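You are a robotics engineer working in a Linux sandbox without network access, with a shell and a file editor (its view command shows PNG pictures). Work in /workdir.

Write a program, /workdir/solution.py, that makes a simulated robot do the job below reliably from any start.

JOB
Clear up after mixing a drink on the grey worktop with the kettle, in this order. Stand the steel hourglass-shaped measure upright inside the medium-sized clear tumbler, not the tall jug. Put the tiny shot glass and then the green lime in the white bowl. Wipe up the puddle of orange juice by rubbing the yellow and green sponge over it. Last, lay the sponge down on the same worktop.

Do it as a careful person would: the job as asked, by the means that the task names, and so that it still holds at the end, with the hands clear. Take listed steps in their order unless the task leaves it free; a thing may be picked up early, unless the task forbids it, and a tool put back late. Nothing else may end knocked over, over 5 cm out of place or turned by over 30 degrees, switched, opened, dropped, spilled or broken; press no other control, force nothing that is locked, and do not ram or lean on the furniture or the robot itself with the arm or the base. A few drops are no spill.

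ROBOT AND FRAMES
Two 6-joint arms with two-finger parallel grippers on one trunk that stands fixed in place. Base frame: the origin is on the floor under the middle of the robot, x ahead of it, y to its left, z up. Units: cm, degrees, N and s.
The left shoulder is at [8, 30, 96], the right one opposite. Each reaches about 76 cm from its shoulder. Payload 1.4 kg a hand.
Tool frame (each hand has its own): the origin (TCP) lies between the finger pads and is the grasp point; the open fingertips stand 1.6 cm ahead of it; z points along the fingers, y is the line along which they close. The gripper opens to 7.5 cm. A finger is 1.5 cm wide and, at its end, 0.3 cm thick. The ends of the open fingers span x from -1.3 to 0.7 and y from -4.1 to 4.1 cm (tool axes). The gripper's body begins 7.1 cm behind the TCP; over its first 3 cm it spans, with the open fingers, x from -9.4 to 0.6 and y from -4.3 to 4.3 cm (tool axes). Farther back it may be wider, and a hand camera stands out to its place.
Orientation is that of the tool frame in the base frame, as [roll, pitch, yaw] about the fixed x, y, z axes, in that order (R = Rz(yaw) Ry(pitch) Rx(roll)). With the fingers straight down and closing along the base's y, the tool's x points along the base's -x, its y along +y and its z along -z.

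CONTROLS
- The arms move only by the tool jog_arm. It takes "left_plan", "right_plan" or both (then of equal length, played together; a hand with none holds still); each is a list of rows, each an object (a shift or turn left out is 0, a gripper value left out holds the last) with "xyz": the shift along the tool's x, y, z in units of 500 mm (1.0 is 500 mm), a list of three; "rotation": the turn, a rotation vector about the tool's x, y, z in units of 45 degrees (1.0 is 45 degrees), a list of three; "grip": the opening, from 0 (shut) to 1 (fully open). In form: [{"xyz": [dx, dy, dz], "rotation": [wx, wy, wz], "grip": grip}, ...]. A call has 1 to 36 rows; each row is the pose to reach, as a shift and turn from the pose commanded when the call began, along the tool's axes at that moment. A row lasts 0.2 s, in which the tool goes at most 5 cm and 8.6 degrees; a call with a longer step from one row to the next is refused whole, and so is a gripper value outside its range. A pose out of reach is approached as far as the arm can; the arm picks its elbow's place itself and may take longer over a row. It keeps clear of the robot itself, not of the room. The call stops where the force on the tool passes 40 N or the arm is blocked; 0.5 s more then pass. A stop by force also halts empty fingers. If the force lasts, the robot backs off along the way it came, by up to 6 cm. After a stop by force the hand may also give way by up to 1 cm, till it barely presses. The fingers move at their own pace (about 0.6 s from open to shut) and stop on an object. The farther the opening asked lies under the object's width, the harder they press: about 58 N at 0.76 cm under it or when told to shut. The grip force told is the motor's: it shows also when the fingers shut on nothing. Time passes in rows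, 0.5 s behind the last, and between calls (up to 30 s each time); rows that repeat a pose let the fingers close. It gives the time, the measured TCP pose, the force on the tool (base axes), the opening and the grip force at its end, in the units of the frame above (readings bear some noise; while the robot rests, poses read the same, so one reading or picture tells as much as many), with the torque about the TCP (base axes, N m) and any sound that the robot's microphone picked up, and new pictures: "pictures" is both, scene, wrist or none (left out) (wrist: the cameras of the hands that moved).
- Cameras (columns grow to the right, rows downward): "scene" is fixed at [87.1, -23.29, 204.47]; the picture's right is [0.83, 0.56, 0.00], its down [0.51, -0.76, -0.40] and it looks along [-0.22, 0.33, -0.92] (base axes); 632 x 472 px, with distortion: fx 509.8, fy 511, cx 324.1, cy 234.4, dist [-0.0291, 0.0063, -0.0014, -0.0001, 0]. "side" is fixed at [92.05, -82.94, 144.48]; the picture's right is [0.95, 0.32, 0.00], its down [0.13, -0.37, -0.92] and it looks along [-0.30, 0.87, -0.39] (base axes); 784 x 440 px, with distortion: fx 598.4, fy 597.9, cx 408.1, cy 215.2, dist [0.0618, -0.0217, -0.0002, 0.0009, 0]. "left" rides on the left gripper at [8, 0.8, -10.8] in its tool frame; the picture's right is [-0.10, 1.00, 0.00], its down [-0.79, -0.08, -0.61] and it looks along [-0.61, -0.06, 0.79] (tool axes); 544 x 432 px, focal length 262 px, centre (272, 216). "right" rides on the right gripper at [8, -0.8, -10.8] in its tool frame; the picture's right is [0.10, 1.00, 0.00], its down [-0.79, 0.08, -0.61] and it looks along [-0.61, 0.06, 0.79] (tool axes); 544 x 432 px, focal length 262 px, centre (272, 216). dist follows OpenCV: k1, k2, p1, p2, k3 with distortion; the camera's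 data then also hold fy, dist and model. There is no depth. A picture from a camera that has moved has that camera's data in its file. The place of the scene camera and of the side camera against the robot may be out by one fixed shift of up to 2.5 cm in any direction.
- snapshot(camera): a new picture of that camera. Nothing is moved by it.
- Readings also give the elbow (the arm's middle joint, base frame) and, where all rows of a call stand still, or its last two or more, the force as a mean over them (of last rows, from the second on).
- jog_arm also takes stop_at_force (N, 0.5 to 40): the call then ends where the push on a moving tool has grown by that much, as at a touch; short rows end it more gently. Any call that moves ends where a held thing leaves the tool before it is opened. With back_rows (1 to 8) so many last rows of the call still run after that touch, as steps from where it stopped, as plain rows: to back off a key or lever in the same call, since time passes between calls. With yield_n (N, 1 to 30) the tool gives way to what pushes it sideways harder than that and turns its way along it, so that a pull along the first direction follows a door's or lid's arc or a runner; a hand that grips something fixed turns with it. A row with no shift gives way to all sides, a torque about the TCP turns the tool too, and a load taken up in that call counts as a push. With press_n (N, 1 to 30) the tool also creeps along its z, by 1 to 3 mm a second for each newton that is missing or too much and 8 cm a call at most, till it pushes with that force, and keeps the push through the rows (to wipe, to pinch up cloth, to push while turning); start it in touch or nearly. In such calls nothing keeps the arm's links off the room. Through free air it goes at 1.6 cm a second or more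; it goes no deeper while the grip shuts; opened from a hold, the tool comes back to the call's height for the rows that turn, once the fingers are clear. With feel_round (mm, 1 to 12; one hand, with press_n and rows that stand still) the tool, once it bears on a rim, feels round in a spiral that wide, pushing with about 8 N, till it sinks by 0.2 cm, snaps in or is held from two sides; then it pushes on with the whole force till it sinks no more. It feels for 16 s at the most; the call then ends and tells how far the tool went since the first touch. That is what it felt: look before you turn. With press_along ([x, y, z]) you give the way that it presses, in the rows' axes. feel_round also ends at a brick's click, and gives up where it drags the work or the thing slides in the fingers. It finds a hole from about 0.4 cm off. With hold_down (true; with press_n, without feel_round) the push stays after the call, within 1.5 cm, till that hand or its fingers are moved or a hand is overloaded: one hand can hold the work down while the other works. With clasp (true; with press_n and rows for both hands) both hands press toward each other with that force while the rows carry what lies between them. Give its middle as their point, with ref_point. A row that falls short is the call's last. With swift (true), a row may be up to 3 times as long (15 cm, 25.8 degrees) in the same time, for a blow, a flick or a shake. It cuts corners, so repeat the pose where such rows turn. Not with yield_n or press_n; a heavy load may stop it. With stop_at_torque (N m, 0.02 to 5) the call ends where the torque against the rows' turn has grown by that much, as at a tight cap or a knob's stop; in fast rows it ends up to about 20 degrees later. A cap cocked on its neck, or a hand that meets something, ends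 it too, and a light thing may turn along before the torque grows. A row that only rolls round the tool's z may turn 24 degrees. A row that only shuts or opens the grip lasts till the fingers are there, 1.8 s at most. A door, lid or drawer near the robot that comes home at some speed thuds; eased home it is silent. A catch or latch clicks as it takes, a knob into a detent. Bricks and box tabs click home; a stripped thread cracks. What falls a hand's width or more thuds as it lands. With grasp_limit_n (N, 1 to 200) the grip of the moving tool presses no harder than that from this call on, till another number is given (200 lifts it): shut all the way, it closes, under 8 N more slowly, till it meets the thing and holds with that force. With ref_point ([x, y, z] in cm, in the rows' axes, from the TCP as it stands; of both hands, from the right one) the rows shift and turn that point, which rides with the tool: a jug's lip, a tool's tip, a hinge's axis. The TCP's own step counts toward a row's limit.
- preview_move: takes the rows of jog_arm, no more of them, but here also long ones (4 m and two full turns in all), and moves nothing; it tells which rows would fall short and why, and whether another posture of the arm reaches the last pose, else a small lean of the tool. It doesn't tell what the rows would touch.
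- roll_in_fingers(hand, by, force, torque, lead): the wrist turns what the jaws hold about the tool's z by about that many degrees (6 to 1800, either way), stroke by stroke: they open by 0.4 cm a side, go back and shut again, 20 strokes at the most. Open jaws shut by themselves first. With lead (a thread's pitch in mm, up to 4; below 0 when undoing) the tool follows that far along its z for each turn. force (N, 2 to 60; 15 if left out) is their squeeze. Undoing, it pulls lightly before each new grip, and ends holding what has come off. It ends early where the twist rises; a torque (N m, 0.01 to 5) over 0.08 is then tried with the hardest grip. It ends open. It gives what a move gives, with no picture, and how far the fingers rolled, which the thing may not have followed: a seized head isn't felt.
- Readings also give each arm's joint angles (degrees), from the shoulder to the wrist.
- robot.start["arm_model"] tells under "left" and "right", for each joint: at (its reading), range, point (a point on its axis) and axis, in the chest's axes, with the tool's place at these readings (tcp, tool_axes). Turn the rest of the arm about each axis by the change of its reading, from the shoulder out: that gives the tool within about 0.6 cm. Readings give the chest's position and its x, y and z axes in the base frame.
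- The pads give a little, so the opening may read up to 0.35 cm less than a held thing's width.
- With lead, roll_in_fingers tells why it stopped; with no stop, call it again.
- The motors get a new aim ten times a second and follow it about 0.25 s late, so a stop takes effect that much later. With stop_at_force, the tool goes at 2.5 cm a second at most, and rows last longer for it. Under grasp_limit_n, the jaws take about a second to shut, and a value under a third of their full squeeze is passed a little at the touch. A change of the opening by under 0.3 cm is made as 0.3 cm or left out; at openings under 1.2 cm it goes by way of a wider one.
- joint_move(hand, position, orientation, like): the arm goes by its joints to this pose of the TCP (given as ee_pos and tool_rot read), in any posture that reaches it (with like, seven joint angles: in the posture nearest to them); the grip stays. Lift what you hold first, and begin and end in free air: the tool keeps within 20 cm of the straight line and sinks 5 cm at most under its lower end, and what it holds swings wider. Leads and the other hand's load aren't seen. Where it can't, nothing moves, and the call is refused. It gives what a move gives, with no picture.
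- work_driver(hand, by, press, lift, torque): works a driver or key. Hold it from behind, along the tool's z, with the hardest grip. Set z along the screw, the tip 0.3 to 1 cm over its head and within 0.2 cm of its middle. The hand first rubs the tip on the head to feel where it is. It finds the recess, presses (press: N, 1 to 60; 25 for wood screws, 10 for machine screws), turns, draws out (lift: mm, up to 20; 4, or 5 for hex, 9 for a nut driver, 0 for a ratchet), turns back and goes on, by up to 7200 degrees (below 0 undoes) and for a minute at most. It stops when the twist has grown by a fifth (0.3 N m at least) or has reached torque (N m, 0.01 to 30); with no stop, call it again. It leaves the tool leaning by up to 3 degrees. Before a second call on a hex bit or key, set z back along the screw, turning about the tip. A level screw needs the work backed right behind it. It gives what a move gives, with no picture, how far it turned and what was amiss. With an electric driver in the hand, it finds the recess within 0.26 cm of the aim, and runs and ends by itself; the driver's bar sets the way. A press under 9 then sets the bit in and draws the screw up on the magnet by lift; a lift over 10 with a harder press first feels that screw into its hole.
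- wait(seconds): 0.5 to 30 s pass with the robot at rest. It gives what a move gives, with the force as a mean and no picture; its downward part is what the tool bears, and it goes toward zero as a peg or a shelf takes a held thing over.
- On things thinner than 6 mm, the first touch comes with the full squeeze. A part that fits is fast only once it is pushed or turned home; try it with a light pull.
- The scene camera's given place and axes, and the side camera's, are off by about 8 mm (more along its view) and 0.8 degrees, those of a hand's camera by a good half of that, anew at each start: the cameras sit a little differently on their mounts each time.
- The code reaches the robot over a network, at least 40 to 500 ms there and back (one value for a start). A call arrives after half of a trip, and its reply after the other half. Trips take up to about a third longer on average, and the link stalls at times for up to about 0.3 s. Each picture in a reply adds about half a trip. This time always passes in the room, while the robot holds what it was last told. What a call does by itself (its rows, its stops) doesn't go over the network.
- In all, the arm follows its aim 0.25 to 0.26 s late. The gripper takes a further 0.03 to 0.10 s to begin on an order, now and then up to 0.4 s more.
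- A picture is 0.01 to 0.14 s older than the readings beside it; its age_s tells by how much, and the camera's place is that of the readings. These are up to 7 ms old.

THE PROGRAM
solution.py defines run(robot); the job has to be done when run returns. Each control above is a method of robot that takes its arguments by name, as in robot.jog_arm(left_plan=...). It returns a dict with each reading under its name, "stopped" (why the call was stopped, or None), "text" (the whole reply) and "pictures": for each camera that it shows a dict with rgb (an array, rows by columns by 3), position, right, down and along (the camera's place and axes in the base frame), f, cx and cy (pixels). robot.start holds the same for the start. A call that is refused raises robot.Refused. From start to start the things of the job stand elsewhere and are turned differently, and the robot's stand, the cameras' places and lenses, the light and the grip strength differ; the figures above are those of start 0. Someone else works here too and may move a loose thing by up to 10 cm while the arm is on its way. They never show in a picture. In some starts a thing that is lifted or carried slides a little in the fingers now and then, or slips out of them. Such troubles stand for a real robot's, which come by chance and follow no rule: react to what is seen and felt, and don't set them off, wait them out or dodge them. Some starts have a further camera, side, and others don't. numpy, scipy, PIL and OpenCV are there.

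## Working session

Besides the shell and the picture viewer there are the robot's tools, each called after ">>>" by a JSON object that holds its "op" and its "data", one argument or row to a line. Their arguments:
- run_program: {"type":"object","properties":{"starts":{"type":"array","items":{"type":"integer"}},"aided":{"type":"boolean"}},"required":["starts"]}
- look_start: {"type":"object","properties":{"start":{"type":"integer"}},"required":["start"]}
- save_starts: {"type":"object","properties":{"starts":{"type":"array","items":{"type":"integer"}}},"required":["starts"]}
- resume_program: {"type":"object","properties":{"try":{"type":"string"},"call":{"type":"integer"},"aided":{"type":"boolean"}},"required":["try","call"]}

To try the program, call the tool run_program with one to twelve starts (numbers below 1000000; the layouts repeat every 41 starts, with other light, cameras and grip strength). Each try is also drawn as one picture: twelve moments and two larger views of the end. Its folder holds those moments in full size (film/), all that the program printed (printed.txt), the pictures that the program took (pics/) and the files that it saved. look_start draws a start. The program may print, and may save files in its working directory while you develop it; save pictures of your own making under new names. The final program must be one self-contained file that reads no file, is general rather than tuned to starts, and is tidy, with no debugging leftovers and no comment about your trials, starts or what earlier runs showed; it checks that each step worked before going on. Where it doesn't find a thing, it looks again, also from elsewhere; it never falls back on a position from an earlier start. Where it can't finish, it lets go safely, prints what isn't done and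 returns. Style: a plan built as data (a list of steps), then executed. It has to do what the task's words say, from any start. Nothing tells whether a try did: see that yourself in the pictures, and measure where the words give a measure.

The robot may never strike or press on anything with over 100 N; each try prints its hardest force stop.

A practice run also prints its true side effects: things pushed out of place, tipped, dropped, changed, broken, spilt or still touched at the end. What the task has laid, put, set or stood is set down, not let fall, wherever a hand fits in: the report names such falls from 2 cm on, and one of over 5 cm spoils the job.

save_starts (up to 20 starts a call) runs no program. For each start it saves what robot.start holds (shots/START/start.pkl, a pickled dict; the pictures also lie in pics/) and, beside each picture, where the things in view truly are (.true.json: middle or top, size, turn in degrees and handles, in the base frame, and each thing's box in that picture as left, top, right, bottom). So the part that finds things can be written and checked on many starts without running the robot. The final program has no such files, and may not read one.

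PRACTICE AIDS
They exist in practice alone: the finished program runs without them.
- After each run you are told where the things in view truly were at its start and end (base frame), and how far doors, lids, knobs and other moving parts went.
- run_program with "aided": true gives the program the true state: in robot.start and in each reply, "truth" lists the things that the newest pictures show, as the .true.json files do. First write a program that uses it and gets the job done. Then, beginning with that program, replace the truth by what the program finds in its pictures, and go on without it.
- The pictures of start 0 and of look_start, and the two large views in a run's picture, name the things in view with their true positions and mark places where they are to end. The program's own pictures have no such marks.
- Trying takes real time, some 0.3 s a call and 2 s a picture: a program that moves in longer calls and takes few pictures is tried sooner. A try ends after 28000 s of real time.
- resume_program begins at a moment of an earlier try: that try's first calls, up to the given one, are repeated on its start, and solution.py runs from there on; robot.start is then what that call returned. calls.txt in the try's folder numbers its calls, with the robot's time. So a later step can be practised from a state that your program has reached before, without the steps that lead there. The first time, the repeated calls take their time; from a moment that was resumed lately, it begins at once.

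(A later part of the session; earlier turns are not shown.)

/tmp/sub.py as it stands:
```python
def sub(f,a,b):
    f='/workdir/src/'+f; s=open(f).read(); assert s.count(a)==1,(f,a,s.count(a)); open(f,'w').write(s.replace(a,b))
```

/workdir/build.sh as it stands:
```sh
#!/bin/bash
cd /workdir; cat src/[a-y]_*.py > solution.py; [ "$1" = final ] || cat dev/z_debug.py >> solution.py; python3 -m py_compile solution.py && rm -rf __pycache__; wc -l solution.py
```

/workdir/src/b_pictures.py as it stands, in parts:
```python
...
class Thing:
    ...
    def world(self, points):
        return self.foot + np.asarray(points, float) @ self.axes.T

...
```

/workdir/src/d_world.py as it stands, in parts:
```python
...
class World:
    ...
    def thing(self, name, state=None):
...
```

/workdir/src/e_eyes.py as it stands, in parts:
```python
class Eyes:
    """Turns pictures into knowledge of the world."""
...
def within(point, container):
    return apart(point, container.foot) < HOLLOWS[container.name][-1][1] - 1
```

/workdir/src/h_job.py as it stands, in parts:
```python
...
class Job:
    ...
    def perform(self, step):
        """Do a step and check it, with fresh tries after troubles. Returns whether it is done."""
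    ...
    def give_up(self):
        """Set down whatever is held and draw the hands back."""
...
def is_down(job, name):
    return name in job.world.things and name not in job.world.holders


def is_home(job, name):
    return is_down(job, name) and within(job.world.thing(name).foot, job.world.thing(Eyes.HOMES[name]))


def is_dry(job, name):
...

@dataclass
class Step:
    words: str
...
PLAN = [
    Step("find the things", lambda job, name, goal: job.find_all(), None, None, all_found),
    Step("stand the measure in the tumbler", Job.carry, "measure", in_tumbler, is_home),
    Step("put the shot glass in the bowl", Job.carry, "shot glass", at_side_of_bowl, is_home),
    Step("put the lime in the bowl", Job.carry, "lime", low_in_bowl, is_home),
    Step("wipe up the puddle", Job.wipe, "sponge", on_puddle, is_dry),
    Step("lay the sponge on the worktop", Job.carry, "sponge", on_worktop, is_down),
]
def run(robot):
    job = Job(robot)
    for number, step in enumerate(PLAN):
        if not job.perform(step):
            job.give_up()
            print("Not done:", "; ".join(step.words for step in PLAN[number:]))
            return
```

```bash
cd /tmp && python3 - <<'E'
from sub import sub
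sub('h_job.py','''    for number, step in enumerate(PLAN):
        if not job.perform(step):
            job.give_up()
            print("Not done:", "; ".join(step.words for step in PLAN[number:]))
            return
''','''    if not all(job.perform(step) for step in PLAN):
        job.give_up()
    for step in PLAN:
        if not step.done(job, step.thing):
            print("Not done:", step.words)
''')
sub('h_job.py','''def is_home(job, name):
    return is_down(job, name) and within(job.world.thing(name).foot, job.world.thing(Eyes.HOMES[name]))
''','''def is_home(job, name):
    home = Eyes.HOMES[name]
    return is_down(job, name) and is_down(job, home) and within(job.world.thing(name).foot, job.world.thing(home))
''')
sub('h_job.py','''@dataclass
class Step:''','''def is_put_away(job, name):
    return job.wipes > 0 and is_down(job, name)


@dataclass
class Step:''')
sub('h_job.py','on_worktop, is_down)','on_worktop, is_put_away)')
E
cd /workdir && ./build.sh
```

```text
1898 solution.py
```

>>> {"op": "run_program", "data": {
  "starts": [42,43,44,45,128,88,89,49,132,51,53,98]
}}

```text
start 42: the program ran to its end; ended at 286 s after 125 calls; force stops 0; side effects: none; picture: runs/020_start42/film.png
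truly, at the start (base frame, cm): spirit measure middle [49.5, 41.4, 95.4], turned 78.0 degrees; tumbler top [54.1, 28.0, 92.5], turned -91.0 degrees; shot glass middle [55.7, 19.2, 94.0], turned -24.0 degrees; cereal bowl middle [59.0, 5.0, 94.4], turned 0.0 degrees; lime middle [37.7, 30.1, 93.4]; sponge middle [44.3, -1.8, 92.6]; left wet bar worktop top [65.8, 28.1, 91.0], turned -90.0 degrees; mug middle [48.0, 53.0, 95.7], turned -160.0 degrees; whisky tumbler middle [54.1, 28.0, 95.4], turned -91.0 degrees; kettle switch middle [61.3, 45.3, 94.8], turned to 0.0 degrees (shut 0.0, open 14.0); plug middle [89.2, -20.2, 92.6], turned -90.0 degrees; tap lever middle [89.8, -45.2, 98.2], turned to 0.0 degrees (shut 0.0, open 40.0); top wet bar drawer middle [59.5, 33.8, 78.7], slid to 0.0 (shut 0.0, open 47.5)
truly, at the end (base frame, cm): spirit measure middle [53.9, 27.9, 96.9], turned 62.0 degrees; tumbler top [54.1, 28.0, 92.5], turned -91.0 degrees; shot glass middle [57.6, 6.0, 94.8], turned -81.0 degrees; cereal bowl middle [59.1, 5.0, 94.4], turned 0.0 degrees; lime middle [61.4, 3.3, 94.6]; sponge middle [43.5, -0.8, 92.6]; left wet bar worktop top [65.8, 28.1, 91.0], turned -90.0 degrees; whisky tumbler middle [54.1, 28.0, 95.4], turned -91.0 degrees; mug middle [48.0, 53.0, 95.7], turned -160.0 degrees; kettle switch middle [61.3, 45.3, 94.8], turned to 0.0 degrees (shut 0.0, open 14.0)
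truly, parts that move: kettle switch turns from 0 (shut) to 14 (open) degrees: 0 at the start, 0 to 0 on the way, 0 at the end; tap lever turns from 0 (shut) to 40 (open) degrees: 0 at the start, 0 to 0 on the way, 0 at the end; top wet bar drawer slides from 0 (shut) to 475 (open) mm: 0 at the start, 0 to 0 on the way, 0 at the end; tap spout turns from 0 (shut) to 60 (open) degrees: 0 at the start, 0 to 0 on the way, 0 at the end; kettle lid turns from 0 (shut) to 82 (open) degrees: -0 at the start, -0 to -0 on the way, -0 at the end; second wet bar drawer slides from 0 (shut) to 475 (open) mm: 0 at the start, 0 to 0 on the way, 0 at the end

start 43: the program ran to its end; ended at 273 s after 123 calls; force stops 0; side effects: none; picture: runs/020_start43/film.png
truly, at the start (base frame, cm): spirit measure middle [43.9, 14.8, 95.4], turned 17.0 degrees; tumbler top [54.2, 14.9, 92.5], turned -2.0 degrees; shot glass middle [63.2, 7.2, 94.0], turned -153.0 degrees; cereal bowl middle [59.0, -15.0, 94.4], turned 0.0 degrees; lime middle [51.9, 5.6, 93.4]; sponge middle [40.9, -27.6, 92.6]; left wet bar worktop top [65.8, 8.1, 91.0], turned -90.0 degrees; mug middle [48.0, 33.0, 95.7], turned -160.0 degrees; whisky tumbler middle [54.2, 14.9, 95.4], turned -2.0 degrees; kettle switch middle [61.3, 25.3, 94.8], turned to 0.0 degrees (shut 0.0, open 14.0); top wet bar drawer middle [59.5, 13.8, 78.7], slid to 0.0 (shut 0.0, open 47.5); second wet bar drawer middle [59.5, 13.8, 64.1], slid to 0.0 (shut 0.0, open 47.5); kettle base middle [71.0, 30.8, 92.1], turned -90.0 degrees; kettle middle [71.0, 27.7, 102.4], turned -90.0 degrees
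truly, at the end (base frame, cm): spirit measure middle [53.9, 15.0, 96.9], turned 17.0 degrees; tumbler top [54.2, 14.9, 92.5], turned -2.0 degrees; shot glass middle [60.3, -13.8, 95.0], turned -155.0 degrees; cereal bowl middle [59.0, -15.0, 94.4], turned 0.0 degrees; lime middle [57.5, -17.4, 94.6]; sponge middle [43.5, -20.8, 92.6]; left wet bar worktop top [65.8, 8.1, 91.0], turned -90.0 degrees; mug middle [48.0, 33.0, 95.7], turned -160.0 degrees; whisky tumbler middle [54.2, 14.9, 95.4], turned -2.0 degrees; kettle switch middle [61.3, 25.3, 94.8], turned to 0.0 degrees (shut 0.0, open 14.0); kettle lid middle [71.1, 30.5, 112.5], turned to -0.0 degrees (shut 0.0, open 82.0)
truly, parts that move: kettle switch turns from 0 (shut) to 14 (open) degrees: 0 at the start, 0 to 0 on the way, 0 at the end; top wet bar drawer slides from 0 (shut) to 475 (open) mm: 0 at the start, 0 to 0 on the way, 0 at the end; second wet bar drawer slides from 0 (shut) to 475 (open) mm: 0 at the start, 0 to 0 on the way, 0 at the end; kettle lid turns from 0 (shut) to 82 (open) degrees: -0 at the start, -0 to -0 on the way, -0 at the end

start 44: the program ran to its end; ended at 315 s after 132 calls; force stops 0; side effects: none; picture: runs/020_start44/film.png
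truly, at the start (base frame, cm): spirit measure middle [44.7, 31.0, 95.4], turned 140.0 degrees; tumbler top [50.6, 22.2, 92.5], turned -172.0 degrees; shot glass middle [58.0, 12.9, 94.0], turned -169.0 degrees; cereal bowl middle [60.0, -4.4, 94.4], turned -11.0 degrees; lime middle [39.1, 13.3, 93.4]; sponge middle [39.5, -19.4, 92.6]; left wet bar worktop top [65.8, 18.1, 91.0], turned -90.0 degrees; mug middle [48.0, 43.0, 95.7], turned -160.0 degrees; whisky tumbler middle [50.6, 22.2, 95.4], turned -172.0 degrees; kettle switch middle [61.3, 35.3, 94.8], turned to 0.0 degrees (shut 0.0, open 14.0)
truly, at the end (base frame, cm): spirit measure middle [50.6, 22.2, 96.9], turned 133.0 degrees; tumbler top [50.6, 22.2, 92.5], turned -172.0 degrees; shot glass middle [61.6, -3.4, 94.9], turned -156.0 degrees; cereal bowl middle [60.0, -4.4, 94.4], turned -11.0 degrees; lime middle [57.8, -6.0, 94.5]; sponge middle [43.7, -11.3, 92.6]; left wet bar worktop top [65.8, 18.1, 91.0], turned -90.0 degrees; whisky tumbler middle [50.6, 22.2, 95.4], turned -172.0 degrees; mug middle [48.0, 43.0, 95.7], turned -160.0 degrees; kettle switch middle [61.3, 35.3, 94.8], turned to 0.0 degrees (shut 0.0, open 14.0)
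truly, parts that move: kettle switch turns from 0 (shut) to 14 (open) degrees: 0 at the start, 0 to 0 on the way, 0 at the end; top wet bar drawer slides from 0 (shut) to 475 (open) mm: 0 at the start, 0 to 0 on the way, 0 at the end; kettle lid turns from 0 (shut) to 82 (open) degrees: -0 at the start, -0 to -0 on the way, -0 at the end; second wet bar drawer slides from 0 (shut) to 475 (open) mm: 0 at the start, 0 to 0 on the way, 0 at the end

start 45: the program ran to its end; ended at 305 s after 126 calls; force stops 0; side effects: none; picture: runs/020_start45/film.png
truly, at the start (base frame, cm): spirit measure middle [41.1, 28.7, 95.4], turned 120.0 degrees; tumbler top [51.8, 16.4, 92.5], turned -25.0 degrees; shot glass middle [66.5, 15.6, 94.0], turned -5.0 degrees; cereal bowl middle [59.9, -4.6, 94.4], turned -2.0 degrees; lime middle [38.2, 13.7, 93.4]; sponge middle [43.8, -11.4, 92.6]; left wet bar worktop top [65.8, 18.1, 91.0], turned -90.0 degrees; mug middle [48.0, 43.0, 95.7], turned -160.0 degrees; kettle switch middle [61.3, 35.3, 94.8], turned to 0.0 degrees (shut 0.0, open 14.0); whisky tumbler middle [51.8, 16.4, 95.4], turned -25.0 degrees
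truly, at the end (base frame, cm): spirit measure middle [52.3, 16.2, 96.9], turned 101.0 degrees; tumbler top [51.8, 16.4, 92.5], turned -25.0 degrees; shot glass middle [58.5, -6.0, 94.9], turned -26.0 degrees; cereal bowl middle [59.9, -4.6, 94.4], turned -2.0 degrees; lime middle [62.3, -3.1, 95.0]; sponge middle [43.9, -11.0, 92.6]; left wet bar worktop top [65.8, 18.1, 91.0], turned -90.0 degrees; mug middle [48.0, 43.0, 95.7], turned -160.0 degrees; whisky tumbler middle [51.8, 16.4, 95.4], turned -25.0 degrees; kettle switch middle [61.3, 35.3, 94.8], turned to 0.0 degrees (shut 0.0, open 14.0)
truly, parts that move: kettle switch turns from 0 (shut) to 14 (open) degrees: 0 at the start, 0 to 0 on the way, 0 at the end; top wet bar drawer slides from 0 (shut) to 475 (open) mm: 0 at the start, 0 to 0 on the way, 0 at the end; kettle lid turns from 0 (shut) to 82 (open) degrees: -0 at the start, -0 to -0 on the way, -0 at the end; second wet bar drawer slides from 0 (shut) to 475 (open) mm: 0 at the start, 0 to 0 on the way, 0 at the end

start 128: the program ran to its end; ended at 269 s after 121 calls; force stops 0; side effects: sponge was laid on the spill, not wiped over it; picture: runs/020_start128/film.png
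truly, at the start (base frame, cm): spirit measure middle [60.6, 31.1, 95.4], turned 121.0 degrees; tumbler top [77.9, 17.8, 92.5], turned -117.0 degrees; shot glass middle [65.8, 7.7, 94.0], turned 73.0 degrees; cereal bowl middle [69.0, -5.0, 94.4], turned 0.0 degrees; lime middle [64.0, 19.0, 93.4]; sponge middle [48.8, -17.9, 92.6]; left wet bar worktop top [75.8, 18.1, 91.0], turned -90.0 degrees; mug middle [58.0, 43.0, 95.7], turned -160.0 degrees
truly, at the end (base frame, cm): spirit measure middle [77.9, 18.1, 96.9], turned 87.0 degrees; tumbler top [77.9, 17.8, 92.5], turned -117.0 degrees; shot glass middle [70.1, 10.4, 93.0], turned 93.0 degrees; cereal bowl middle [69.0, -5.0, 94.4], turned 0.0 degrees; lime middle [64.0, 19.0, 93.4]; sponge middle [48.8, -17.9, 92.6]; left wet bar worktop top [75.8, 18.1, 91.0], turned -90.0 degrees; mug middle [58.0, 43.0, 95.7], turned -160.0 degrees
truly, parts that move: kettle switch turns from 0 (shut) to 14 (open) degrees: 0 at the start, 0 to 0 on the way, 0 at the end; kettle lid turns from 0 (shut) to 82 (open) degrees: -0 at the start, -0 to -0 on the way, -0 at the end; top wet bar drawer slides from 0 (shut) to 475 (open) mm: 0 at the start, 0 to 0 on the way, 0 at the end; second wet bar drawer slides from 0 (shut) to 475 (open) mm: 0 at the start, 0 to 0 on the way, 0 at the end
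put the shot glass in the bowl: the right arm was stopped: stopped in row 7 (right hand): the held thing left the tool; the commanded pose is now the measured one
put the shot glass in the bowl: the shot glass is not to be seen
put the shot glass in the bowl: the shot glass is not to be seen
put the shot glass in the bowl: the shot glass is not to be seen
put the shot glass in the bowl: the shot glass is not to be seen
put the shot glass in the bowl: the shot glass is not to be seen
put the shot glass in the bowl: the shot glass is not to be seen
Not done: put the shot glass in the bowl
Not done: put the lime in the bowl
Not done: wipe up the puddle
Not done: lay the sponge on the worktop

start 88: the program ran to its end; ended at 270 s after 123 calls; force stops 0; side effects: none; picture: runs/020_start88/film.png
truly, at the start (base frame, cm): spirit measure middle [38.7, 13.7, 95.4], turned 23.0 degrees; tumbler top [55.7, 16.8, 92.5], turned -21.0 degrees; shot glass middle [56.3, 0.1, 94.0], turned -172.0 degrees; cereal bowl middle [58.7, -16.2, 94.4], turned 179.0 degrees; lime middle [46.3, 6.2, 93.4]; sponge middle [42.5, -18.9, 92.6]; left wet bar worktop top [65.8, 8.1, 91.0], turned -90.0 degrees; mug middle [48.0, 33.0, 95.7], turned -160.0 degrees; whisky tumbler middle [55.7, 16.8, 95.4], turned -21.0 degrees; kettle switch middle [61.3, 25.3, 94.8], turned to 0.0 degrees (shut 0.0, open 14.0); top wet bar drawer middle [59.5, 13.8, 78.7], slid to 0.0 (shut 0.0, open 47.5); second wet bar drawer middle [59.5, 13.8, 64.1], slid to 0.0 (shut 0.0, open 47.5); kettle base middle [71.0, 30.8, 92.1], turned -90.0 degrees; kettle middle [71.0, 27.7, 102.4], turned -90.0 degrees
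truly, at the end (base frame, cm): spirit measure middle [55.7, 16.5, 96.9], turned 30.0 degrees; tumbler top [55.7, 16.8, 92.5], turned -21.0 degrees; shot glass middle [60.5, -16.0, 94.8], turned 177.0 degrees; cereal bowl middle [58.7, -16.2, 94.4], turned 179.0 degrees; lime middle [56.2, -17.1, 94.5]; sponge middle [43.7, -20.9, 92.6]; left wet bar worktop top [65.8, 8.1, 91.0], turned -90.0 degrees; mug middle [48.0, 33.0, 95.7], turned -160.0 degrees; whisky tumbler middle [55.7, 16.8, 95.4], turned -21.0 degrees; kettle switch middle [61.3, 25.3, 94.8], turned to 0.0 degrees (shut 0.0, open 14.0); kettle lid middle [71.1, 30.5, 112.5], turned to -0.0 degrees (shut 0.0, open 82.0)
truly, parts that move: kettle switch turns from 0 (shut) to 14 (open) degrees: 0 at the start, 0 to 0 on the way, 0 at the end; top wet bar drawer slides from 0 (shut) to 475 (open) mm: 0 at the start, 0 to 0 on the way, 0 at the end; second wet bar drawer slides from 0 (shut) to 475 (open) mm: 0 at the start, 0 to 0 on the way, 0 at the end; kettle lid turns from 0 (shut) to 82 (open) degrees: -0 at the start, -0 to -0 on the way, -0 at the end

start 89: the program ran to its end; ended at 305 s after 120 calls; force stops 0; side effects: none; picture: runs/020_start89/film.png
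truly, at the start (base frame, cm): spirit measure middle [45.7, 31.3, 95.4], turned -25.0 degrees; tumbler top [51.7, 19.4, 92.5], turned 107.0 degrees; shot glass middle [60.7, 17.6, 94.0], turned -111.0 degrees; cereal bowl middle [60.5, -4.7, 94.4], turned -90.0 degrees; lime middle [36.8, 18.5, 93.4]; sponge middle [44.3, -12.0, 92.6]; left wet bar worktop top [65.8, 18.1, 91.0], turned -90.0 degrees; mug middle [48.0, 43.0, 95.7], turned -160.0 degrees; whisky tumbler middle [51.7, 19.4, 95.4], turned 107.0 degrees; kettle switch middle [61.3, 35.3, 94.8], turned to 0.0 degrees (shut 0.0, open 14.0); top wet bar drawer middle [59.5, 23.8, 78.7], slid to 0.0 (shut 0.0, open 47.5); second wet bar drawer middle [59.5, 23.8, 64.1], slid to 0.0 (shut 0.0, open 47.5); kettle base middle [71.0, 40.8, 92.1], turned -90.0 degrees; kettle middle [71.0, 37.7, 102.4], turned -90.0 degrees
truly, at the end (base frame, cm): spirit measure middle [51.8, 19.5, 96.9], turned -35.0 degrees; tumbler top [51.7, 19.4, 92.5], turned 107.0 degrees; shot glass middle [59.2, -3.2, 94.9], turned -103.0 degrees; cereal bowl middle [60.5, -4.7, 94.4], turned -90.0 degrees; lime middle [61.9, -7.0, 94.5]; sponge middle [44.2, -11.1, 92.6]; left wet bar worktop top [65.8, 18.1, 91.0], turned -90.0 degrees; mug middle [48.0, 43.0, 95.7], turned -160.0 degrees; whisky tumbler middle [51.7, 19.4, 95.4], turned 107.0 degrees; kettle switch middle [61.3, 35.3, 94.8], turned to 0.0 degrees (shut 0.0, open 14.0)
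truly, parts that move: kettle switch turns from 0 (shut) to 14 (open) degrees: 0 at the start, 0 to 0 on the way, 0 at the end; top wet bar drawer slides from 0 (shut) to 475 (open) mm: 0 at the start, 0 to 0 on the way, 0 at the end; second wet bar drawer slides from 0 (shut) to 475 (open) mm: 0 at the start, 0 to 0 on the way, 0 at the end; kettle lid turns from 0 (shut) to 82 (open) degrees: -0 at the start, -0 to -0 on the way, -0 at the end

start 49: the program ran to its end; ended at 61 s after 24 calls; force stops 0; side effects: sponge was laid on the spill, not wiped over it; picture: runs/020_start49/film.png
truly, at the start (base frame, cm): spirit measure middle [42.4, 13.2, 95.4], turned -166.0 degrees; tumbler top [70.5, 0.2, 92.5], turned 152.0 degrees; shot glass middle [59.2, 7.7, 94.0], turned -55.0 degrees; cereal bowl middle [64.7, -20.0, 94.4], turned 95.0 degrees; lime middle [42.3, -4.2, 93.4]; sponge middle [50.2, -20.3, 92.6]; left wet bar worktop top [70.8, 3.1, 91.0], turned -90.0 degrees; mug middle [53.0, 28.0, 95.7], turned -160.0 degrees; kettle switch middle [66.3, 20.3, 94.8], turned to 0.0 degrees (shut 0.0, open 14.0); top wet bar drawer middle [64.5, 8.8, 78.7], slid to 0.0 (shut 0.0, open 47.5)
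truly, at the end (base frame, cm): spirit measure middle [42.4, 13.2, 95.4], turned -166.0 degrees; tumbler top [70.5, 0.2, 92.5], turned 152.0 degrees; shot glass middle [59.2, 7.7, 94.0], turned -55.0 degrees; cereal bowl middle [64.7, -20.0, 94.4], turned 95.0 degrees; lime middle [42.3, -4.2, 93.4]; sponge middle [50.2, -20.3, 92.6]; left wet bar worktop top [70.8, 3.1, 91.0], turned -90.0 degrees; mug middle [53.0, 28.0, 95.7], turned -160.0 degrees; kettle switch middle [66.3, 20.3, 94.8], turned to 0.0 degrees (shut 0.0, open 14.0)
truly, parts that move: kettle switch turns from 0 (shut) to 14 (open) degrees: 0 at the start, 0 to 0 on the way, 0 at the end; top wet bar drawer slides from 0 (shut) to 475 (open) mm: 0 at the start, 0 to 0 on the way, 0 at the end; kettle lid turns from 0 (shut) to 82 (open) degrees: -0 at the start, -0 to -0 on the way, -0 at the end
stand the measure in the tumbler: the measure cannot be reached
stand the measure in the tumbler: the measure cannot be reached
stand the measure in the tumbler: the measure cannot be reached
stand the measure in the tumbler: the measure cannot be reached
stand the measure in the tumbler: the measure cannot be reached
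stand the measure in the tumbler: the measure cannot be reached
stand the measure in the tumbler: the measure cannot be reached
Not done: stand the measure in the tumbler
Not done: put the shot glass in the bowl
Not done: put the lime in the bowl
Not done: wipe up the puddle
Not done: lay the sponge on the worktop

start 132: the program ran to its end; ended at 291 s after 126 calls; force stops 0; side effects: lime was let fall 3 cm into its place; picture: runs/020_start132/film.png
truly, at the start (base frame, cm): spirit measure middle [59.0, 24.6, 95.4], turned 114.0 degrees; tumbler top [77.7, 16.8, 92.5], turned -25.0 degrees; shot glass middle [65.0, 6.3, 94.0], turned -12.0 degrees; cereal bowl middle [69.0, -5.0, 94.4], turned 0.0 degrees; lime middle [49.5, 16.9, 93.4]; sponge middle [51.1, -14.8, 92.6]; left wet bar worktop top [75.8, 18.1, 91.0], turned -90.0 degrees; mug middle [58.0, 43.0, 95.7], turned -160.0 degrees; top wet bar drawer middle [69.5, 23.8, 78.7], slid to 0.0 (shut 0.0, open 47.5); kettle switch middle [71.3, 35.3, 94.8], turned to 0.0 degrees (shut 0.0, open 14.0); second wet bar drawer middle [69.5, 23.8, 64.1], slid to 0.0 (shut 0.0, open 47.5); whisky tumbler middle [77.7, 16.8, 95.4], turned -25.0 degrees; kettle base middle [81.0, 40.8, 92.1], turned -90.0 degrees; kettle middle [81.0, 37.7, 102.4], turned -90.0 degrees
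truly, at the end (base frame, cm): spirit measure middle [77.3, 17.0, 96.9], turned 114.0 degrees; tumbler top [77.7, 16.8, 92.5], turned -25.0 degrees; shot glass middle [70.6, -6.0, 95.0], turned -23.0 degrees; cereal bowl middle [68.6, -5.0, 94.4], turned 4.0 degrees; lime middle [66.0, -5.5, 94.6]; sponge middle [53.8, -11.4, 92.6]; left wet bar worktop top [75.8, 18.1, 91.0], turned -90.0 degrees; mug middle [58.0, 43.0, 95.7], turned -160.0 degrees
truly, parts that move: top wet bar drawer slides from 0 (shut) to 475 (open) mm: 0 at the start, 0 to 0 on the way, 0 at the end; kettle switch turns from 0 (shut) to 14 (open) degrees: 0 at the start, 0 to 0 on the way, 0 at the end; second wet bar drawer slides from 0 (shut) to 475 (open) mm: 0 at the start, 0 to 0 on the way, 0 at the end; kettle lid turns from 0 (shut) to 82 (open) degrees: -0 at the start, -0 to -0 on the way, -0 at the end

start 51: the program ran to its end; ended at 298 s after 123 calls; force stops 0; side effects: none; picture: runs/020_start51/film.png
truly, at the start (base frame, cm): spirit measure middle [39.3, 17.6, 95.4], turned 160.0 degrees; tumbler top [54.5, 16.0, 92.5], turned -164.0 degrees; shot glass middle [65.5, 6.5, 94.0], turned -169.0 degrees; cereal bowl middle [59.0, -15.0, 94.4], turned 0.0 degrees; lime middle [40.0, 7.4, 93.4]; sponge middle [39.1, -23.7, 92.6]; left wet bar worktop top [65.8, 8.1, 91.0], turned -90.0 degrees; mug middle [48.0, 33.0, 95.7], turned -160.0 degrees; whisky tumbler middle [54.5, 16.0, 95.4], turned -164.0 degrees; kettle switch middle [61.3, 25.3, 94.8], turned to 0.0 degrees (shut 0.0, open 14.0); top wet bar drawer middle [59.5, 13.8, 78.7], slid to 0.0 (shut 0.0, open 47.5); kettle base middle [71.0, 30.8, 92.1], turned -90.0 degrees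; kettle middle [71.0, 27.7, 102.4], turned -90.0 degrees
truly, at the end (base frame, cm): spirit measure middle [54.3, 16.1, 96.9], turned 160.0 degrees; tumbler top [54.5, 16.0, 92.5], turned -164.0 degrees; shot glass middle [57.6, -15.6, 94.8], turned 147.0 degrees; cereal bowl middle [59.3, -14.8, 94.4], turned -1.0 degrees; lime middle [61.8, -13.9, 94.5]; sponge middle [44.5, -21.1, 92.6]; left wet bar worktop top [65.8, 8.1, 91.0], turned -90.0 degrees; mug middle [48.0, 33.0, 95.7], turned -160.0 degrees; whisky tumbler middle [54.5, 16.0, 95.4], turned -164.0 degrees; kettle switch middle [61.3, 25.3, 94.8], turned to 0.0 degrees (shut 0.0, open 14.0); kettle lid middle [71.1, 30.5, 112.5], turned to -0.0 degrees (shut 0.0, open 82.0)
truly, parts that move: kettle switch turns from 0 (shut) to 14 (open) degrees: 0 at the start, 0 to 0 on the way, 0 at the end; top wet bar drawer slides from 0 (shut) to 475 (open) mm: 0 at the start, 0 to 0 on the way, 0 at the end; kettle lid turns from 0 (shut) to 82 (open) degrees: -0 at the start, -0 to -0 on the way, -0 at the end; second wet bar drawer slides from 0 (shut) to 475 (open) mm: 0 at the start, 0 to 0 on the way, 0 at the end

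start 53: the program ran to its end; ended at 362 s after 149 calls; force stops 0; side effects: sponge on the floor; sponge was dropped, not set down; sponge was laid on the spill, not wiped over it; picture: runs/020_start53/film.png
truly, at the start (base frame, cm): spirit measure middle [46.4, 18.1, 95.4], turned -50.0 degrees; tumbler top [55.7, 19.3, 92.5], turned -94.0 degrees; shot glass middle [62.0, 2.4, 94.0], turned -82.0 degrees; cereal bowl middle [57.9, -14.5, 94.4], turned 79.0 degrees; lime middle [41.3, 8.2, 93.4]; sponge middle [42.7, -22.4, 93.2]; left wet bar worktop top [65.8, 8.1, 91.0], turned -90.0 degrees; mug middle [48.0, 33.0, 95.7], turned -160.0 degrees; whisky tumbler middle [55.7, 19.3, 95.4], turned -94.0 degrees; kettle switch middle [61.3, 25.3, 94.8], turned to 0.0 degrees (shut 0.0, open 14.0); top wet bar drawer middle [59.5, 13.8, 78.7], slid to 0.0 (shut 0.0, open 47.5); kettle base middle [71.0, 30.8, 92.1], turned -90.0 degrees; kettle middle [71.0, 27.7, 102.4], turned -90.0 degrees; second wet bar drawer middle [59.5, 13.8, 64.1], slid to 0.0 (shut 0.0, open 47.5)
truly, at the end (base frame, cm): spirit measure middle [46.4, 18.1, 95.4], turned -50.0 degrees; tumbler top [55.7, 19.3, 92.5], turned -94.0 degrees; shot glass middle [62.0, 2.4, 94.0], turned -82.0 degrees; cereal bowl middle [57.9, -14.5, 94.4], turned 79.0 degrees; lime middle [41.3, 8.2, 93.4]; sponge middle [22.6, 18.9, 3.1]; left wet bar worktop top [65.8, 8.1, 91.0], turned -90.0 degrees; mug middle [48.0, 33.0, 95.7], turned -160.0 degrees; whisky tumbler middle [55.7, 19.3, 95.4], turned -94.0 degrees; kettle switch middle [61.3, 25.3, 94.8], turned to 0.0 degrees (shut 0.0, open 14.0); kettle lid middle [71.1, 30.5, 112.5], turned to -0.0 degrees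 (shut 0.0, open 82.0)
truly, parts that move: kettle switch turns from 0 (shut) to 14 (open) degrees: 0 at the start, 0 to 0 on the way, 0 at the end; top wet bar drawer slides from 0 (shut) to 475 (open) mm: 0 at the start, 0 to 0 on the way, 0 at the end; second wet bar drawer slides from 0 (shut) to 475 (open) mm: 0 at the start, 0 to 0 on the way, 0 at the end; kettle lid turns from 0 (shut) to 82 (open) degrees: -0 at the start, -0 to -0 on the way, -0 at the end
find the things: the sponge is not to be seen
find the things: the sponge is not to be seen
find the things: the sponge is not to be seen
find the things: the sponge is not to be seen
find the things: the sponge is not to be seen
find the things: the sponge is not to be seen
find the things: the sponge is not to be seen
Not done: find the things
Not done: stand the measure in the tumbler
Not done: put the shot glass in the bowl
Not done: put the lime in the bowl
Not done: wipe up the puddle
Not done: lay the sponge on the worktop

start 98: the program ran to its end; ended at 284 s after 129 calls; force stops 0; side effects: none; picture: runs/020_start98/film.png
truly, at the start (base frame, cm): spirit measure middle [53.7, 32.7, 95.4], turned -33.0 degrees; tumbler top [78.7, 20.1, 92.5], turned -88.0 degrees; shot glass middle [60.1, 20.1, 94.0], turned 110.0 degrees; cereal bowl middle [68.0, -6.3, 94.4], turned 106.0 degrees; lime middle [47.8, 11.9, 93.4]; sponge middle [48.9, -15.6, 92.6]; left wet bar worktop top [75.8, 18.1, 91.0], turned -90.0 degrees; mug middle [58.0, 43.0, 95.7], turned -160.0 degrees
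truly, at the end (base frame, cm): spirit measure middle [78.7, 20.6, 96.9], turned -52.0 degrees; tumbler top [78.7, 20.1, 92.5], turned -87.0 degrees; shot glass middle [66.2, -6.5, 94.9], turned 78.0 degrees; cereal bowl middle [68.2, -6.3, 94.4], turned 108.0 degrees; lime middle [70.8, -5.9, 94.5]; sponge middle [54.3, -11.1, 92.6]; left wet bar worktop top [75.8, 18.1, 91.0], turned -90.0 degrees; mug middle [58.0, 43.0, 95.7], turned -160.0 degrees
truly, parts that move: kettle switch turns from 0 (shut) to 14 (open) degrees: 0 at the start, 0 to 0 on the way, 0 at the end; kettle lid turns from 0 (shut) to 82 (open) degrees: -0 at the start, -0 to -0 on the way, -0 at the end; top wet bar drawer slides from 0 (shut) to 475 (open) mm: 0 at the start, 0 to 0 on the way, 0 at the end; second wet bar drawer slides from 0 (shut) to 475 (open) mm: 0 at the start, 0 to 0 on the way, 0 at the end
```

```bash
cd /workdir; ls; ls runs | tail -15; wc -l src/*.py; for s in 128 49 53; do echo "=== $s"; grep -v "^ *[0-9]* t" runs/020_start$s/log.txt | cut -c1-190 | head -70; done
```

```text
build.sh
dev
pics
runs
shots
solution.py
src
start0
v
019_start76
019_start87
019_start91
020_start128
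020_start132
020_start42
020_start43
020_start44
020_start45
020_start49
020_start51
020_start53
020_start88
020_start89
020_start98
  178 src/a_base.py
  279 src/b_pictures.py
  137 src/c_overhead.py
  293 src/d_world.py
  127 src/e_eyes.py
  269 src/f_planner.py
  122 src/g_arm.py
  401 src/h_job.py
 1806 total
=== 128
  #1 scene wor78  wor>[47.0 56.7 91.0]
  #2 scene FIND ['puddle', 'lime', 'sponge', 'bowl', 'kettle', 'mug', 'tumbler', 'shot glass', 'measure'] -> pud[55.8 4.9 91.0] lim[63.8 19.6 91.0] spo[48.9 -17.2 91.0] bow[68.7 -4.4 91.0] k
== tour left
  #3 left pud74 wor81 lim64 spo63 bow79 mea34 tum44 sho34  J[0.2 -1.2 1.5 0.2 0.1 -0.4] wor>[46.1 55.9 91.0] bow>[68.3 -4.7 91.0] tum>[76.9 18.0 91.0] sho>[65.4 8.1 91.0] mea>[59.8 31.0 91.0
  #4 left pud70 wor72 lim72 spo66 bow81 mea24 tum68 sho46  J[0.3 -1.3 1.4 0.1 0.1 -0.4]
== tour right
  #5 right pud75 wor66 lim75 spo70 bow52 mea-34 tum36 sho48  J[1.0 -0.2 4.6 -0.2 0.1 -0.0]
  #6 right pud72 wor73 lim74 spo70 bow75 mea51 tum36 sho51  J[1.0 -0.3 4.4 -0.2 0.1 -0.0]
== survey
  #7 scene pud73 wor80 lim75 spo74 bow59 mea66 tum86 sho74 
== take measure 
  #8 scene pud74 lim76 spo74 bow59 wor80 mea60 tum85 sho74 
  #9 left lim67 wor50 mea54 tum64  J[-0.2 -1.3 1.3 0.1 0.1 -0.4] lim>[63.9 19.0 91.0] spo>[49.1 -17.8 91.0] bow>[68.8 -4.8 91.0] tum>[77.6 17.9 91.0]
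  #10 left lim65 wor42 mea68 tum74  J[-0.4 -1.4 1.2 0.1 0.1 -0.3] pud>[55.9 4.4 91.0] sho>[65.9 8.0 91.0] mea>[60.3 31.1 91.0]
 26 grip 35 {'grip': 0.0} gaps 4.25 7.49 32.5 0.1 
  #11 left mea58 lim68 wor51 tum69 sho17  J[-0.4 -1.5 1.1 0.1 0.1 -0.4] held [7.8 0.0 3.5][-54.2 -0.1 -18.7]
== set_down  
  #12 scene pud73 spo74 bow57 wor80 tum84 sho74 
  #13 left mea58  J[-0.4 -1.5 1.1 0.1 0.1 -0.4] held [7.8 0.1 3.5][-54.0 -0.1 -19.2]
  #14 left mea56 tum60  J[-0.4 -1.6 1.0 -0.0 0.2 -0.4] P[-0.1 0.1 -0.1 0.5 0.2 0.0] held [7.9 0.1 3.5][-54.2 -0.1 -18.7] wor>[46.7 55.8 91.0]
 39 grip  {'grip': 0.6666666666666666} gaps 4.99 7.49 0.1 0.1 
== survey
  #15 scene pud73 wor80 lim75 spo74 bow56 mea85 tum81 sho73  mea>[77.6 18.0 92.5]
== take shot glass 
  #16 scene lim75 spo74 bow56 wor80 mea85 tum81 sho33 
  #17 right lim64 bow82 mea20 tum31 sho54  J[1.1 -0.3 4.5 -0.3 -0.2 -0.1]
  #18 right lim62 wor32 mea21 tum29 sho62  J[1.1 -0.4 4.4 -0.3 -0.2 -0.1]
 51 grip 35 {'grip': 0.0} gaps 4.99 4.64 0.1 32.1 
!! TROUBLE the right arm was stopped: stopped in row 7 (right hand): the held thing left the tool; the commanded pose is now the measured one
== recover 
== survey
  #19 scene pud71 wor80 lim75 spo74 bow55 mea85 tum81 
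  #20 scene FIND ['shot glass'] ->  
== tour left
  #21 left pud65 wor79 lim73 spo62 bow84  J[-0.6 -1.7 1.0 -0.1 0.1 -0.5]
  #22 left FIND ['shot glass'] ->   J[-0.6 -1.7 1.0 -0.1 0.1 -0.5]
  #23 left pud57 wor75 lim72 spo64 bow79 mea5 tum56  J[-0.5 -1.6 1.0 -0.1 0.2 -0.5]
  #24 left FIND ['shot glass'] ->   J[-0.5 -1.6 1.0 -0.1 0.2 -0.5]
== tour right
  #25 right pud65 wor81 lim74 spo70 bow76  J[1.0 -0.5 4.3 -0.3 -0.3 -0.1]
  #26 right FIND ['shot glass'] ->   J[1.0 -0.5 4.3 -0.3 -0.3 -0.1]
  #27 right pud64 wor75 lim74 spo69 bow78 tum37  J[1.0 -0.5 4.2 -0.3 -0.3 -0.1]
  #28 right FIND ['shot glass'] ->   J[1.0 -0.5 4.2 -0.3 -0.3 -0.1]
!! TROUBLE the shot glass is not to be seen
== recover 
== survey
  #29 scene pud72 wor80 lim75 spo74 bow56 mea85 tum81 
  #30 scene FIND ['shot glass'] ->  
== tour left
  #31 left pud64 wor82 lim73 spo62 bow84  J[-0.5 -1.6 1.0 -0.1 0.2 -0.5]
  #32 left FIND ['shot glass'] ->   J[-0.5 -1.6 1.0 -0.1 0.2 -0.5]
  #33 left pud56 wor74 lim72 spo64 bow79 mea5 tum54  J[-0.5 -1.6 1.0 -0.0 0.2 -0.5]
  #34 left FIND ['shot glass'] ->   J[-0.5 -1.6 1.0 -0.0 0.2 -0.5]
== tour right
  #35 right pud67 wor80 lim74 spo70 bow77  J[1.0 -0.5 4.2 -0.3 -0.3 -0.1]
  #36 right FIND ['shot glass'] ->   J[1.0 -0.5 4.2 -0.3 -0.3 -0.1]
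  #37 right pud64 wor74 lim74 spo69 bow77 tum64  J[0.9 -0.6 4.2 -0.2 -0.3 -0.1] tum>[76.3 20.4 91.0]
  #38 right FIND ['shot glass'] ->   J[0.9 -0.6 4.2 -0.2 -0.3 -0.1]
!! TROUBLE the shot glass is not to be seen
== recover 
== survey
  #39 scene pud70 wor80 lim75 spo74 bow55 mea85 tum82  tum>[77.4 17.7 91.0]
  #40 scene FIND ['shot glass'] ->  
== tour left
  #41 left pud64 wor82 lim73 spo62 bow82  J[-0.5 -1.6 1.1 -0.0 0.3 -0.5]
  #42 left FIND ['shot glass'] ->   J[-0.5 -1.6 1.1 -0.0 0.3 -0.5]
  #43 left pud57 wor79 lim73 spo65 bow78 mea7 tum53  J[-0.5 -1.6 1.1 -0.0 0.3 -0.5]
  #44 left FIND ['shot glass'] ->   J[-0.5 -1.6 1.1 -0.0 0.3 -0.5]
== tour right
  #45 right pud67 wor81 lim74 spo70 bow77  J[0.9 -0.6 4.1 -0.3 -0.3 -0.1]
=== 49
  #1 scene wor79  wor>[41.6 42.2 91.0]
  #2 scene FIND ['puddle', 'lime', 'sponge', 'bowl', 'kettle', 'mug', 'tumbler', 'shot glass', 'measure'] -> pud[49.9 -10.7 91.0] lim[41.1 -4.1 91.0] spo[49.5 -20.2 91.0] bow[63.9 -19.8 91.0
== tour left
  #3 left pud40 wor72 lim64 spo47 bow81 mea-4 tum46 sho45  J[4.2 0.1 -0.8 -0.3 -0.1 0.0] wor>[41.8 41.3 91.0] pud>[50.9 -10.5 91.0] lim>[42.2 -4.0 91.0] spo>[50.4 -20.1 91.0] bow>[64.7 -19.7
  #4 left pud73 wor78 lim70 spo66 bow76 tum54 sho60  J[4.2 -0.1 -1.0 -0.3 -0.1 -0.0]
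== tour right
  #5 right pud73 wor71 lim74 spo65 bow59 tum71 sho58  J[1.5 0.2 2.3 -0.1 -0.0 -0.0]
  #6 right pud69 wor76 lim70 spo67 bow77 tum58 sho63  J[1.5 0.1 2.1 -0.1 0.0 -0.0]
== survey
  #7 scene pud73 wor84 lim76 spo74 bow82 mea82 tum87 sho80  mea>[78.0 36.1 91.0]
== stopover measure  
!! TROUBLE the measure cannot be reached
== recover 
== survey
  #8 scene pud73 wor84 lim76 spo74 bow82 tum87 sho79 
== stopover measure  
!! TROUBLE the measure cannot be reached
== recover 
== survey
  #9 scene pud73 wor83 lim76 spo74 bow82 tum87 sho79 
== stopover measure  
!! TROUBLE the measure cannot be reached
== recover 
== survey
  #10 scene pud74 wor83 lim76 spo74 bow82 tum87 sho80 
== stopover measure  
!! TROUBLE the measure cannot be reached
== recover 
== survey
  #11 scene pud74 wor84 lim76 spo74 bow82 tum87 sho80 
== stopover measure  
!! TROUBLE the measure cannot be reached
== recover 
== survey
  #12 scene pud74 wor84 lim76 spo74 bow82 tum88 sho80 
== stopover measure  
!! TROUBLE the measure cannot be reached
== recover 
== survey
  #13 scene pud73 wor84 lim76 spo74 bow82 tum87 sho80 
== stopover measure  
!! TROUBLE the measure cannot be reached
== give_up
cpu 20.895513085
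=== 53
   SOUND heard: thud, thud, thud
  #1 scene wor77  wor>[35.9 46.9 91.0]
  #2 scene FIND ['puddle', 'lime', 'sponge', 'bowl', 'kettle', 'mug', 'tumbler', 'shot glass', 'measure'] -> pud[45.3 -5.0 91.0] lim[40.6 8.9 91.0] bow[57.4 -13.6 91.0] ket[69.8 32.2 91.0] m
== tour left
  #3 left pud74 wor79 lim71 bow84 mea74 tum58 sho5  J[1.7 0.7 -2.2 -0.2 0.1 -0.1] wor>[36.6 46.3 91.0] pud>[46.0 -5.3 91.0] lim>[41.4 8.4 91.0] bow>[58.0 -14.0 91.0] tum>[55.4 19.7 91.0] sho
  #4 left FIND ['sponge'] ->   J[1.7 0.7 -2.2 -0.2 0.1 -0.1]
  #5 left pud70 wor79 lim69 bow83 mea65 tum79 sho50  J[1.8 0.5 -2.7 -0.2 0.2 -0.0]
  #6 left FIND ['sponge'] ->   J[1.8 0.5 -2.7 -0.2 0.2 -0.0]
== tour right
  #7 right pud63 wor56 lim70 bow45 mea29 tum52 sho55  J[10.4 -1.6 -1.9 -0.1 -0.1 0.2]
  #8 right FIND ['sponge'] ->   J[10.4 -1.6 -1.9 -0.1 -0.1 0.2]
  #9 right pud68 wor73 lim71 bow78 mea46 tum68 sho43  J[10.4 -1.9 -2.2 -0.1 -0.0 0.1]
  #10 right FIND ['sponge'] ->   J[10.4 -1.9 -2.2 -0.1 -0.0 0.1]
!! TROUBLE the sponge is not to be seen
== recover 
== survey
  #11 scene pud74 wor77 lim75 bow51 mea61 tum72 sho75 
  #12 scene FIND ['sponge'] ->  
== tour left
  #13 left pud74 wor81 lim71 bow87 mea75 tum62 sho36  J[1.9 0.5 -3.0 -0.2 0.5 -0.1]
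  #14 left FIND ['sponge'] ->   J[1.9 0.5 -3.0 -0.2 0.5 -0.1]
  #15 left pud70 wor80 lim69 bow83 mea58 tum83 sho48  J[1.9 0.4 -3.1 -0.1 0.5 -0.1]
  #16 left FIND ['sponge'] ->   J[1.9 0.4 -3.1 -0.1 0.5 -0.1]
== tour right
  #17 right pud73 lim71 bow78 mea28 tum78 sho55  J[10.6 -1.8 -2.1 -0.2 -0.0 0.3]
  #18 right FIND ['sponge'] ->   J[10.6 -1.8 -2.1 -0.2 -0.0 0.3]
  #19 right pud68 wor74 lim71 bow79 mea48 tum67 sho42  J[10.5 -1.9 -2.1 -0.2 0.0 0.2]
  #20 right FIND ['sponge'] ->   J[10.5 -1.9 -2.1 -0.2 0.0 0.2]
  #21 scene pud74 wor77 lim75 bow50 mea61 tum72 sho75 
  #22 scene FIND ['sponge'] ->  
== tour left
  #23 left pud74 wor80 lim71 bow86 mea74 tum57 sho37  J[1.8 0.4 -3.2 -0.1 0.5 -0.1]
  #24 left FIND ['sponge'] ->   J[1.8 0.4 -3.2 -0.1 0.5 -0.1]
  #25 left pud70 wor79 lim69 bow82 mea60 tum82 sho55  J[1.8 0.3 -3.2 -0.1 0.6 -0.1]
  #26 left FIND ['sponge'] ->   J[1.8 0.3 -3.2 -0.1 0.6 -0.1]
== tour right
  #27 right pud73 lim70 bow79 mea42 tum79 sho54  J[10.5 -1.9 -2.1 -0.2 -0.0 0.3]
  #28 right FIND ['sponge'] ->   J[10.5 -1.9 -2.1 -0.2 -0.0 0.3]
  #29 right pud67 wor75 lim71 bow80 mea43 tum71 sho56  J[10.4 -1.9 -2.1 -0.2 -0.0 0.3]
  #30 right FIND ['sponge'] ->   J[10.4 -1.9 -2.1 -0.2 -0.0 0.3]
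!! TROUBLE the sponge is not to be seen
== recover 
== survey
  #31 scene pud74 wor77 lim75 bow50 mea62 tum72 sho75 
  #32 scene FIND ['bowl', 'sponge'] ->  
== tour left
  #33 left pud73 wor80 lim71 bow87 mea73 tum56 sho37  J[1.8 0.3 -3.3 -0.1 0.6 -0.1]
  #34 left FIND ['sponge'] ->   J[1.8 0.3 -3.3 -0.1 0.6 -0.1]
  #35 left pud69 wor80 lim69 bow83 mea66 tum82 sho50  J[1.8 0.3 -3.3 -0.1 0.6 -0.1]
  #36 left FIND ['sponge'] ->   J[1.8 0.3 -3.3 -0.1 0.6 -0.1]
== tour right
  #37 right pud73 lim70 bow79 mea31 tum79 sho55  J[10.5 -1.9 -2.0 -0.2 -0.0 0.3]
  #38 right FIND ['sponge'] ->   J[10.5 -1.9 -2.0 -0.2 -0.0 0.3]
  #39 right pud68 wor74 lim71 bow78 mea47 tum69 sho61  J[10.4 -2.0 -2.1 -0.2 -0.0 0.3]
  #40 right FIND ['sponge'] ->   J[10.4 -2.0 -2.1 -0.2 -0.0 0.3]
  #41 scene pud74 wor77 lim75 bow50 mea62 tum72 sho75 
  #42 scene FIND ['bowl', 'sponge'] ->  
== tour left
  #43 left pud74 wor81 lim71 bow87 mea73 tum61 sho41  J[1.8 0.3 -3.3 -0.1 0.6 -0.1]
  #44 left FIND ['sponge'] ->   J[1.8 0.3 -3.3 -0.1 0.6 -0.1]
  #45 left pud70 wor80 lim69 bow82 mea59 tum81 sho51  J[1.8 0.3 -3.4 -0.1 0.6 -0.1]
  #46 left FIND ['sponge'] ->   J[1.8 0.3 -3.4 -0.1 0.6 -0.1]
== tour right
  #47 right pud74 lim70 bow78 mea37 tum75 sho56  J[10.4 -2.0 -2.1 -0.3 -0.1 0.3]
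  #48 right FIND ['sponge'] ->   J[10.4 -2.0 -2.1 -0.3 -0.1 0.3]
  #49 right pud67 lim71 bow80 mea44 tum68 sho59  J[10.3 -2.0 -2.2 -0.2 -0.0 0.2]
  #50 right FIND ['sponge'] ->   J[10.3 -2.0 -2.2 -0.2 -0.0 0.2]
!! TROUBLE the sponge is not to be seen
== recover 
== survey
```

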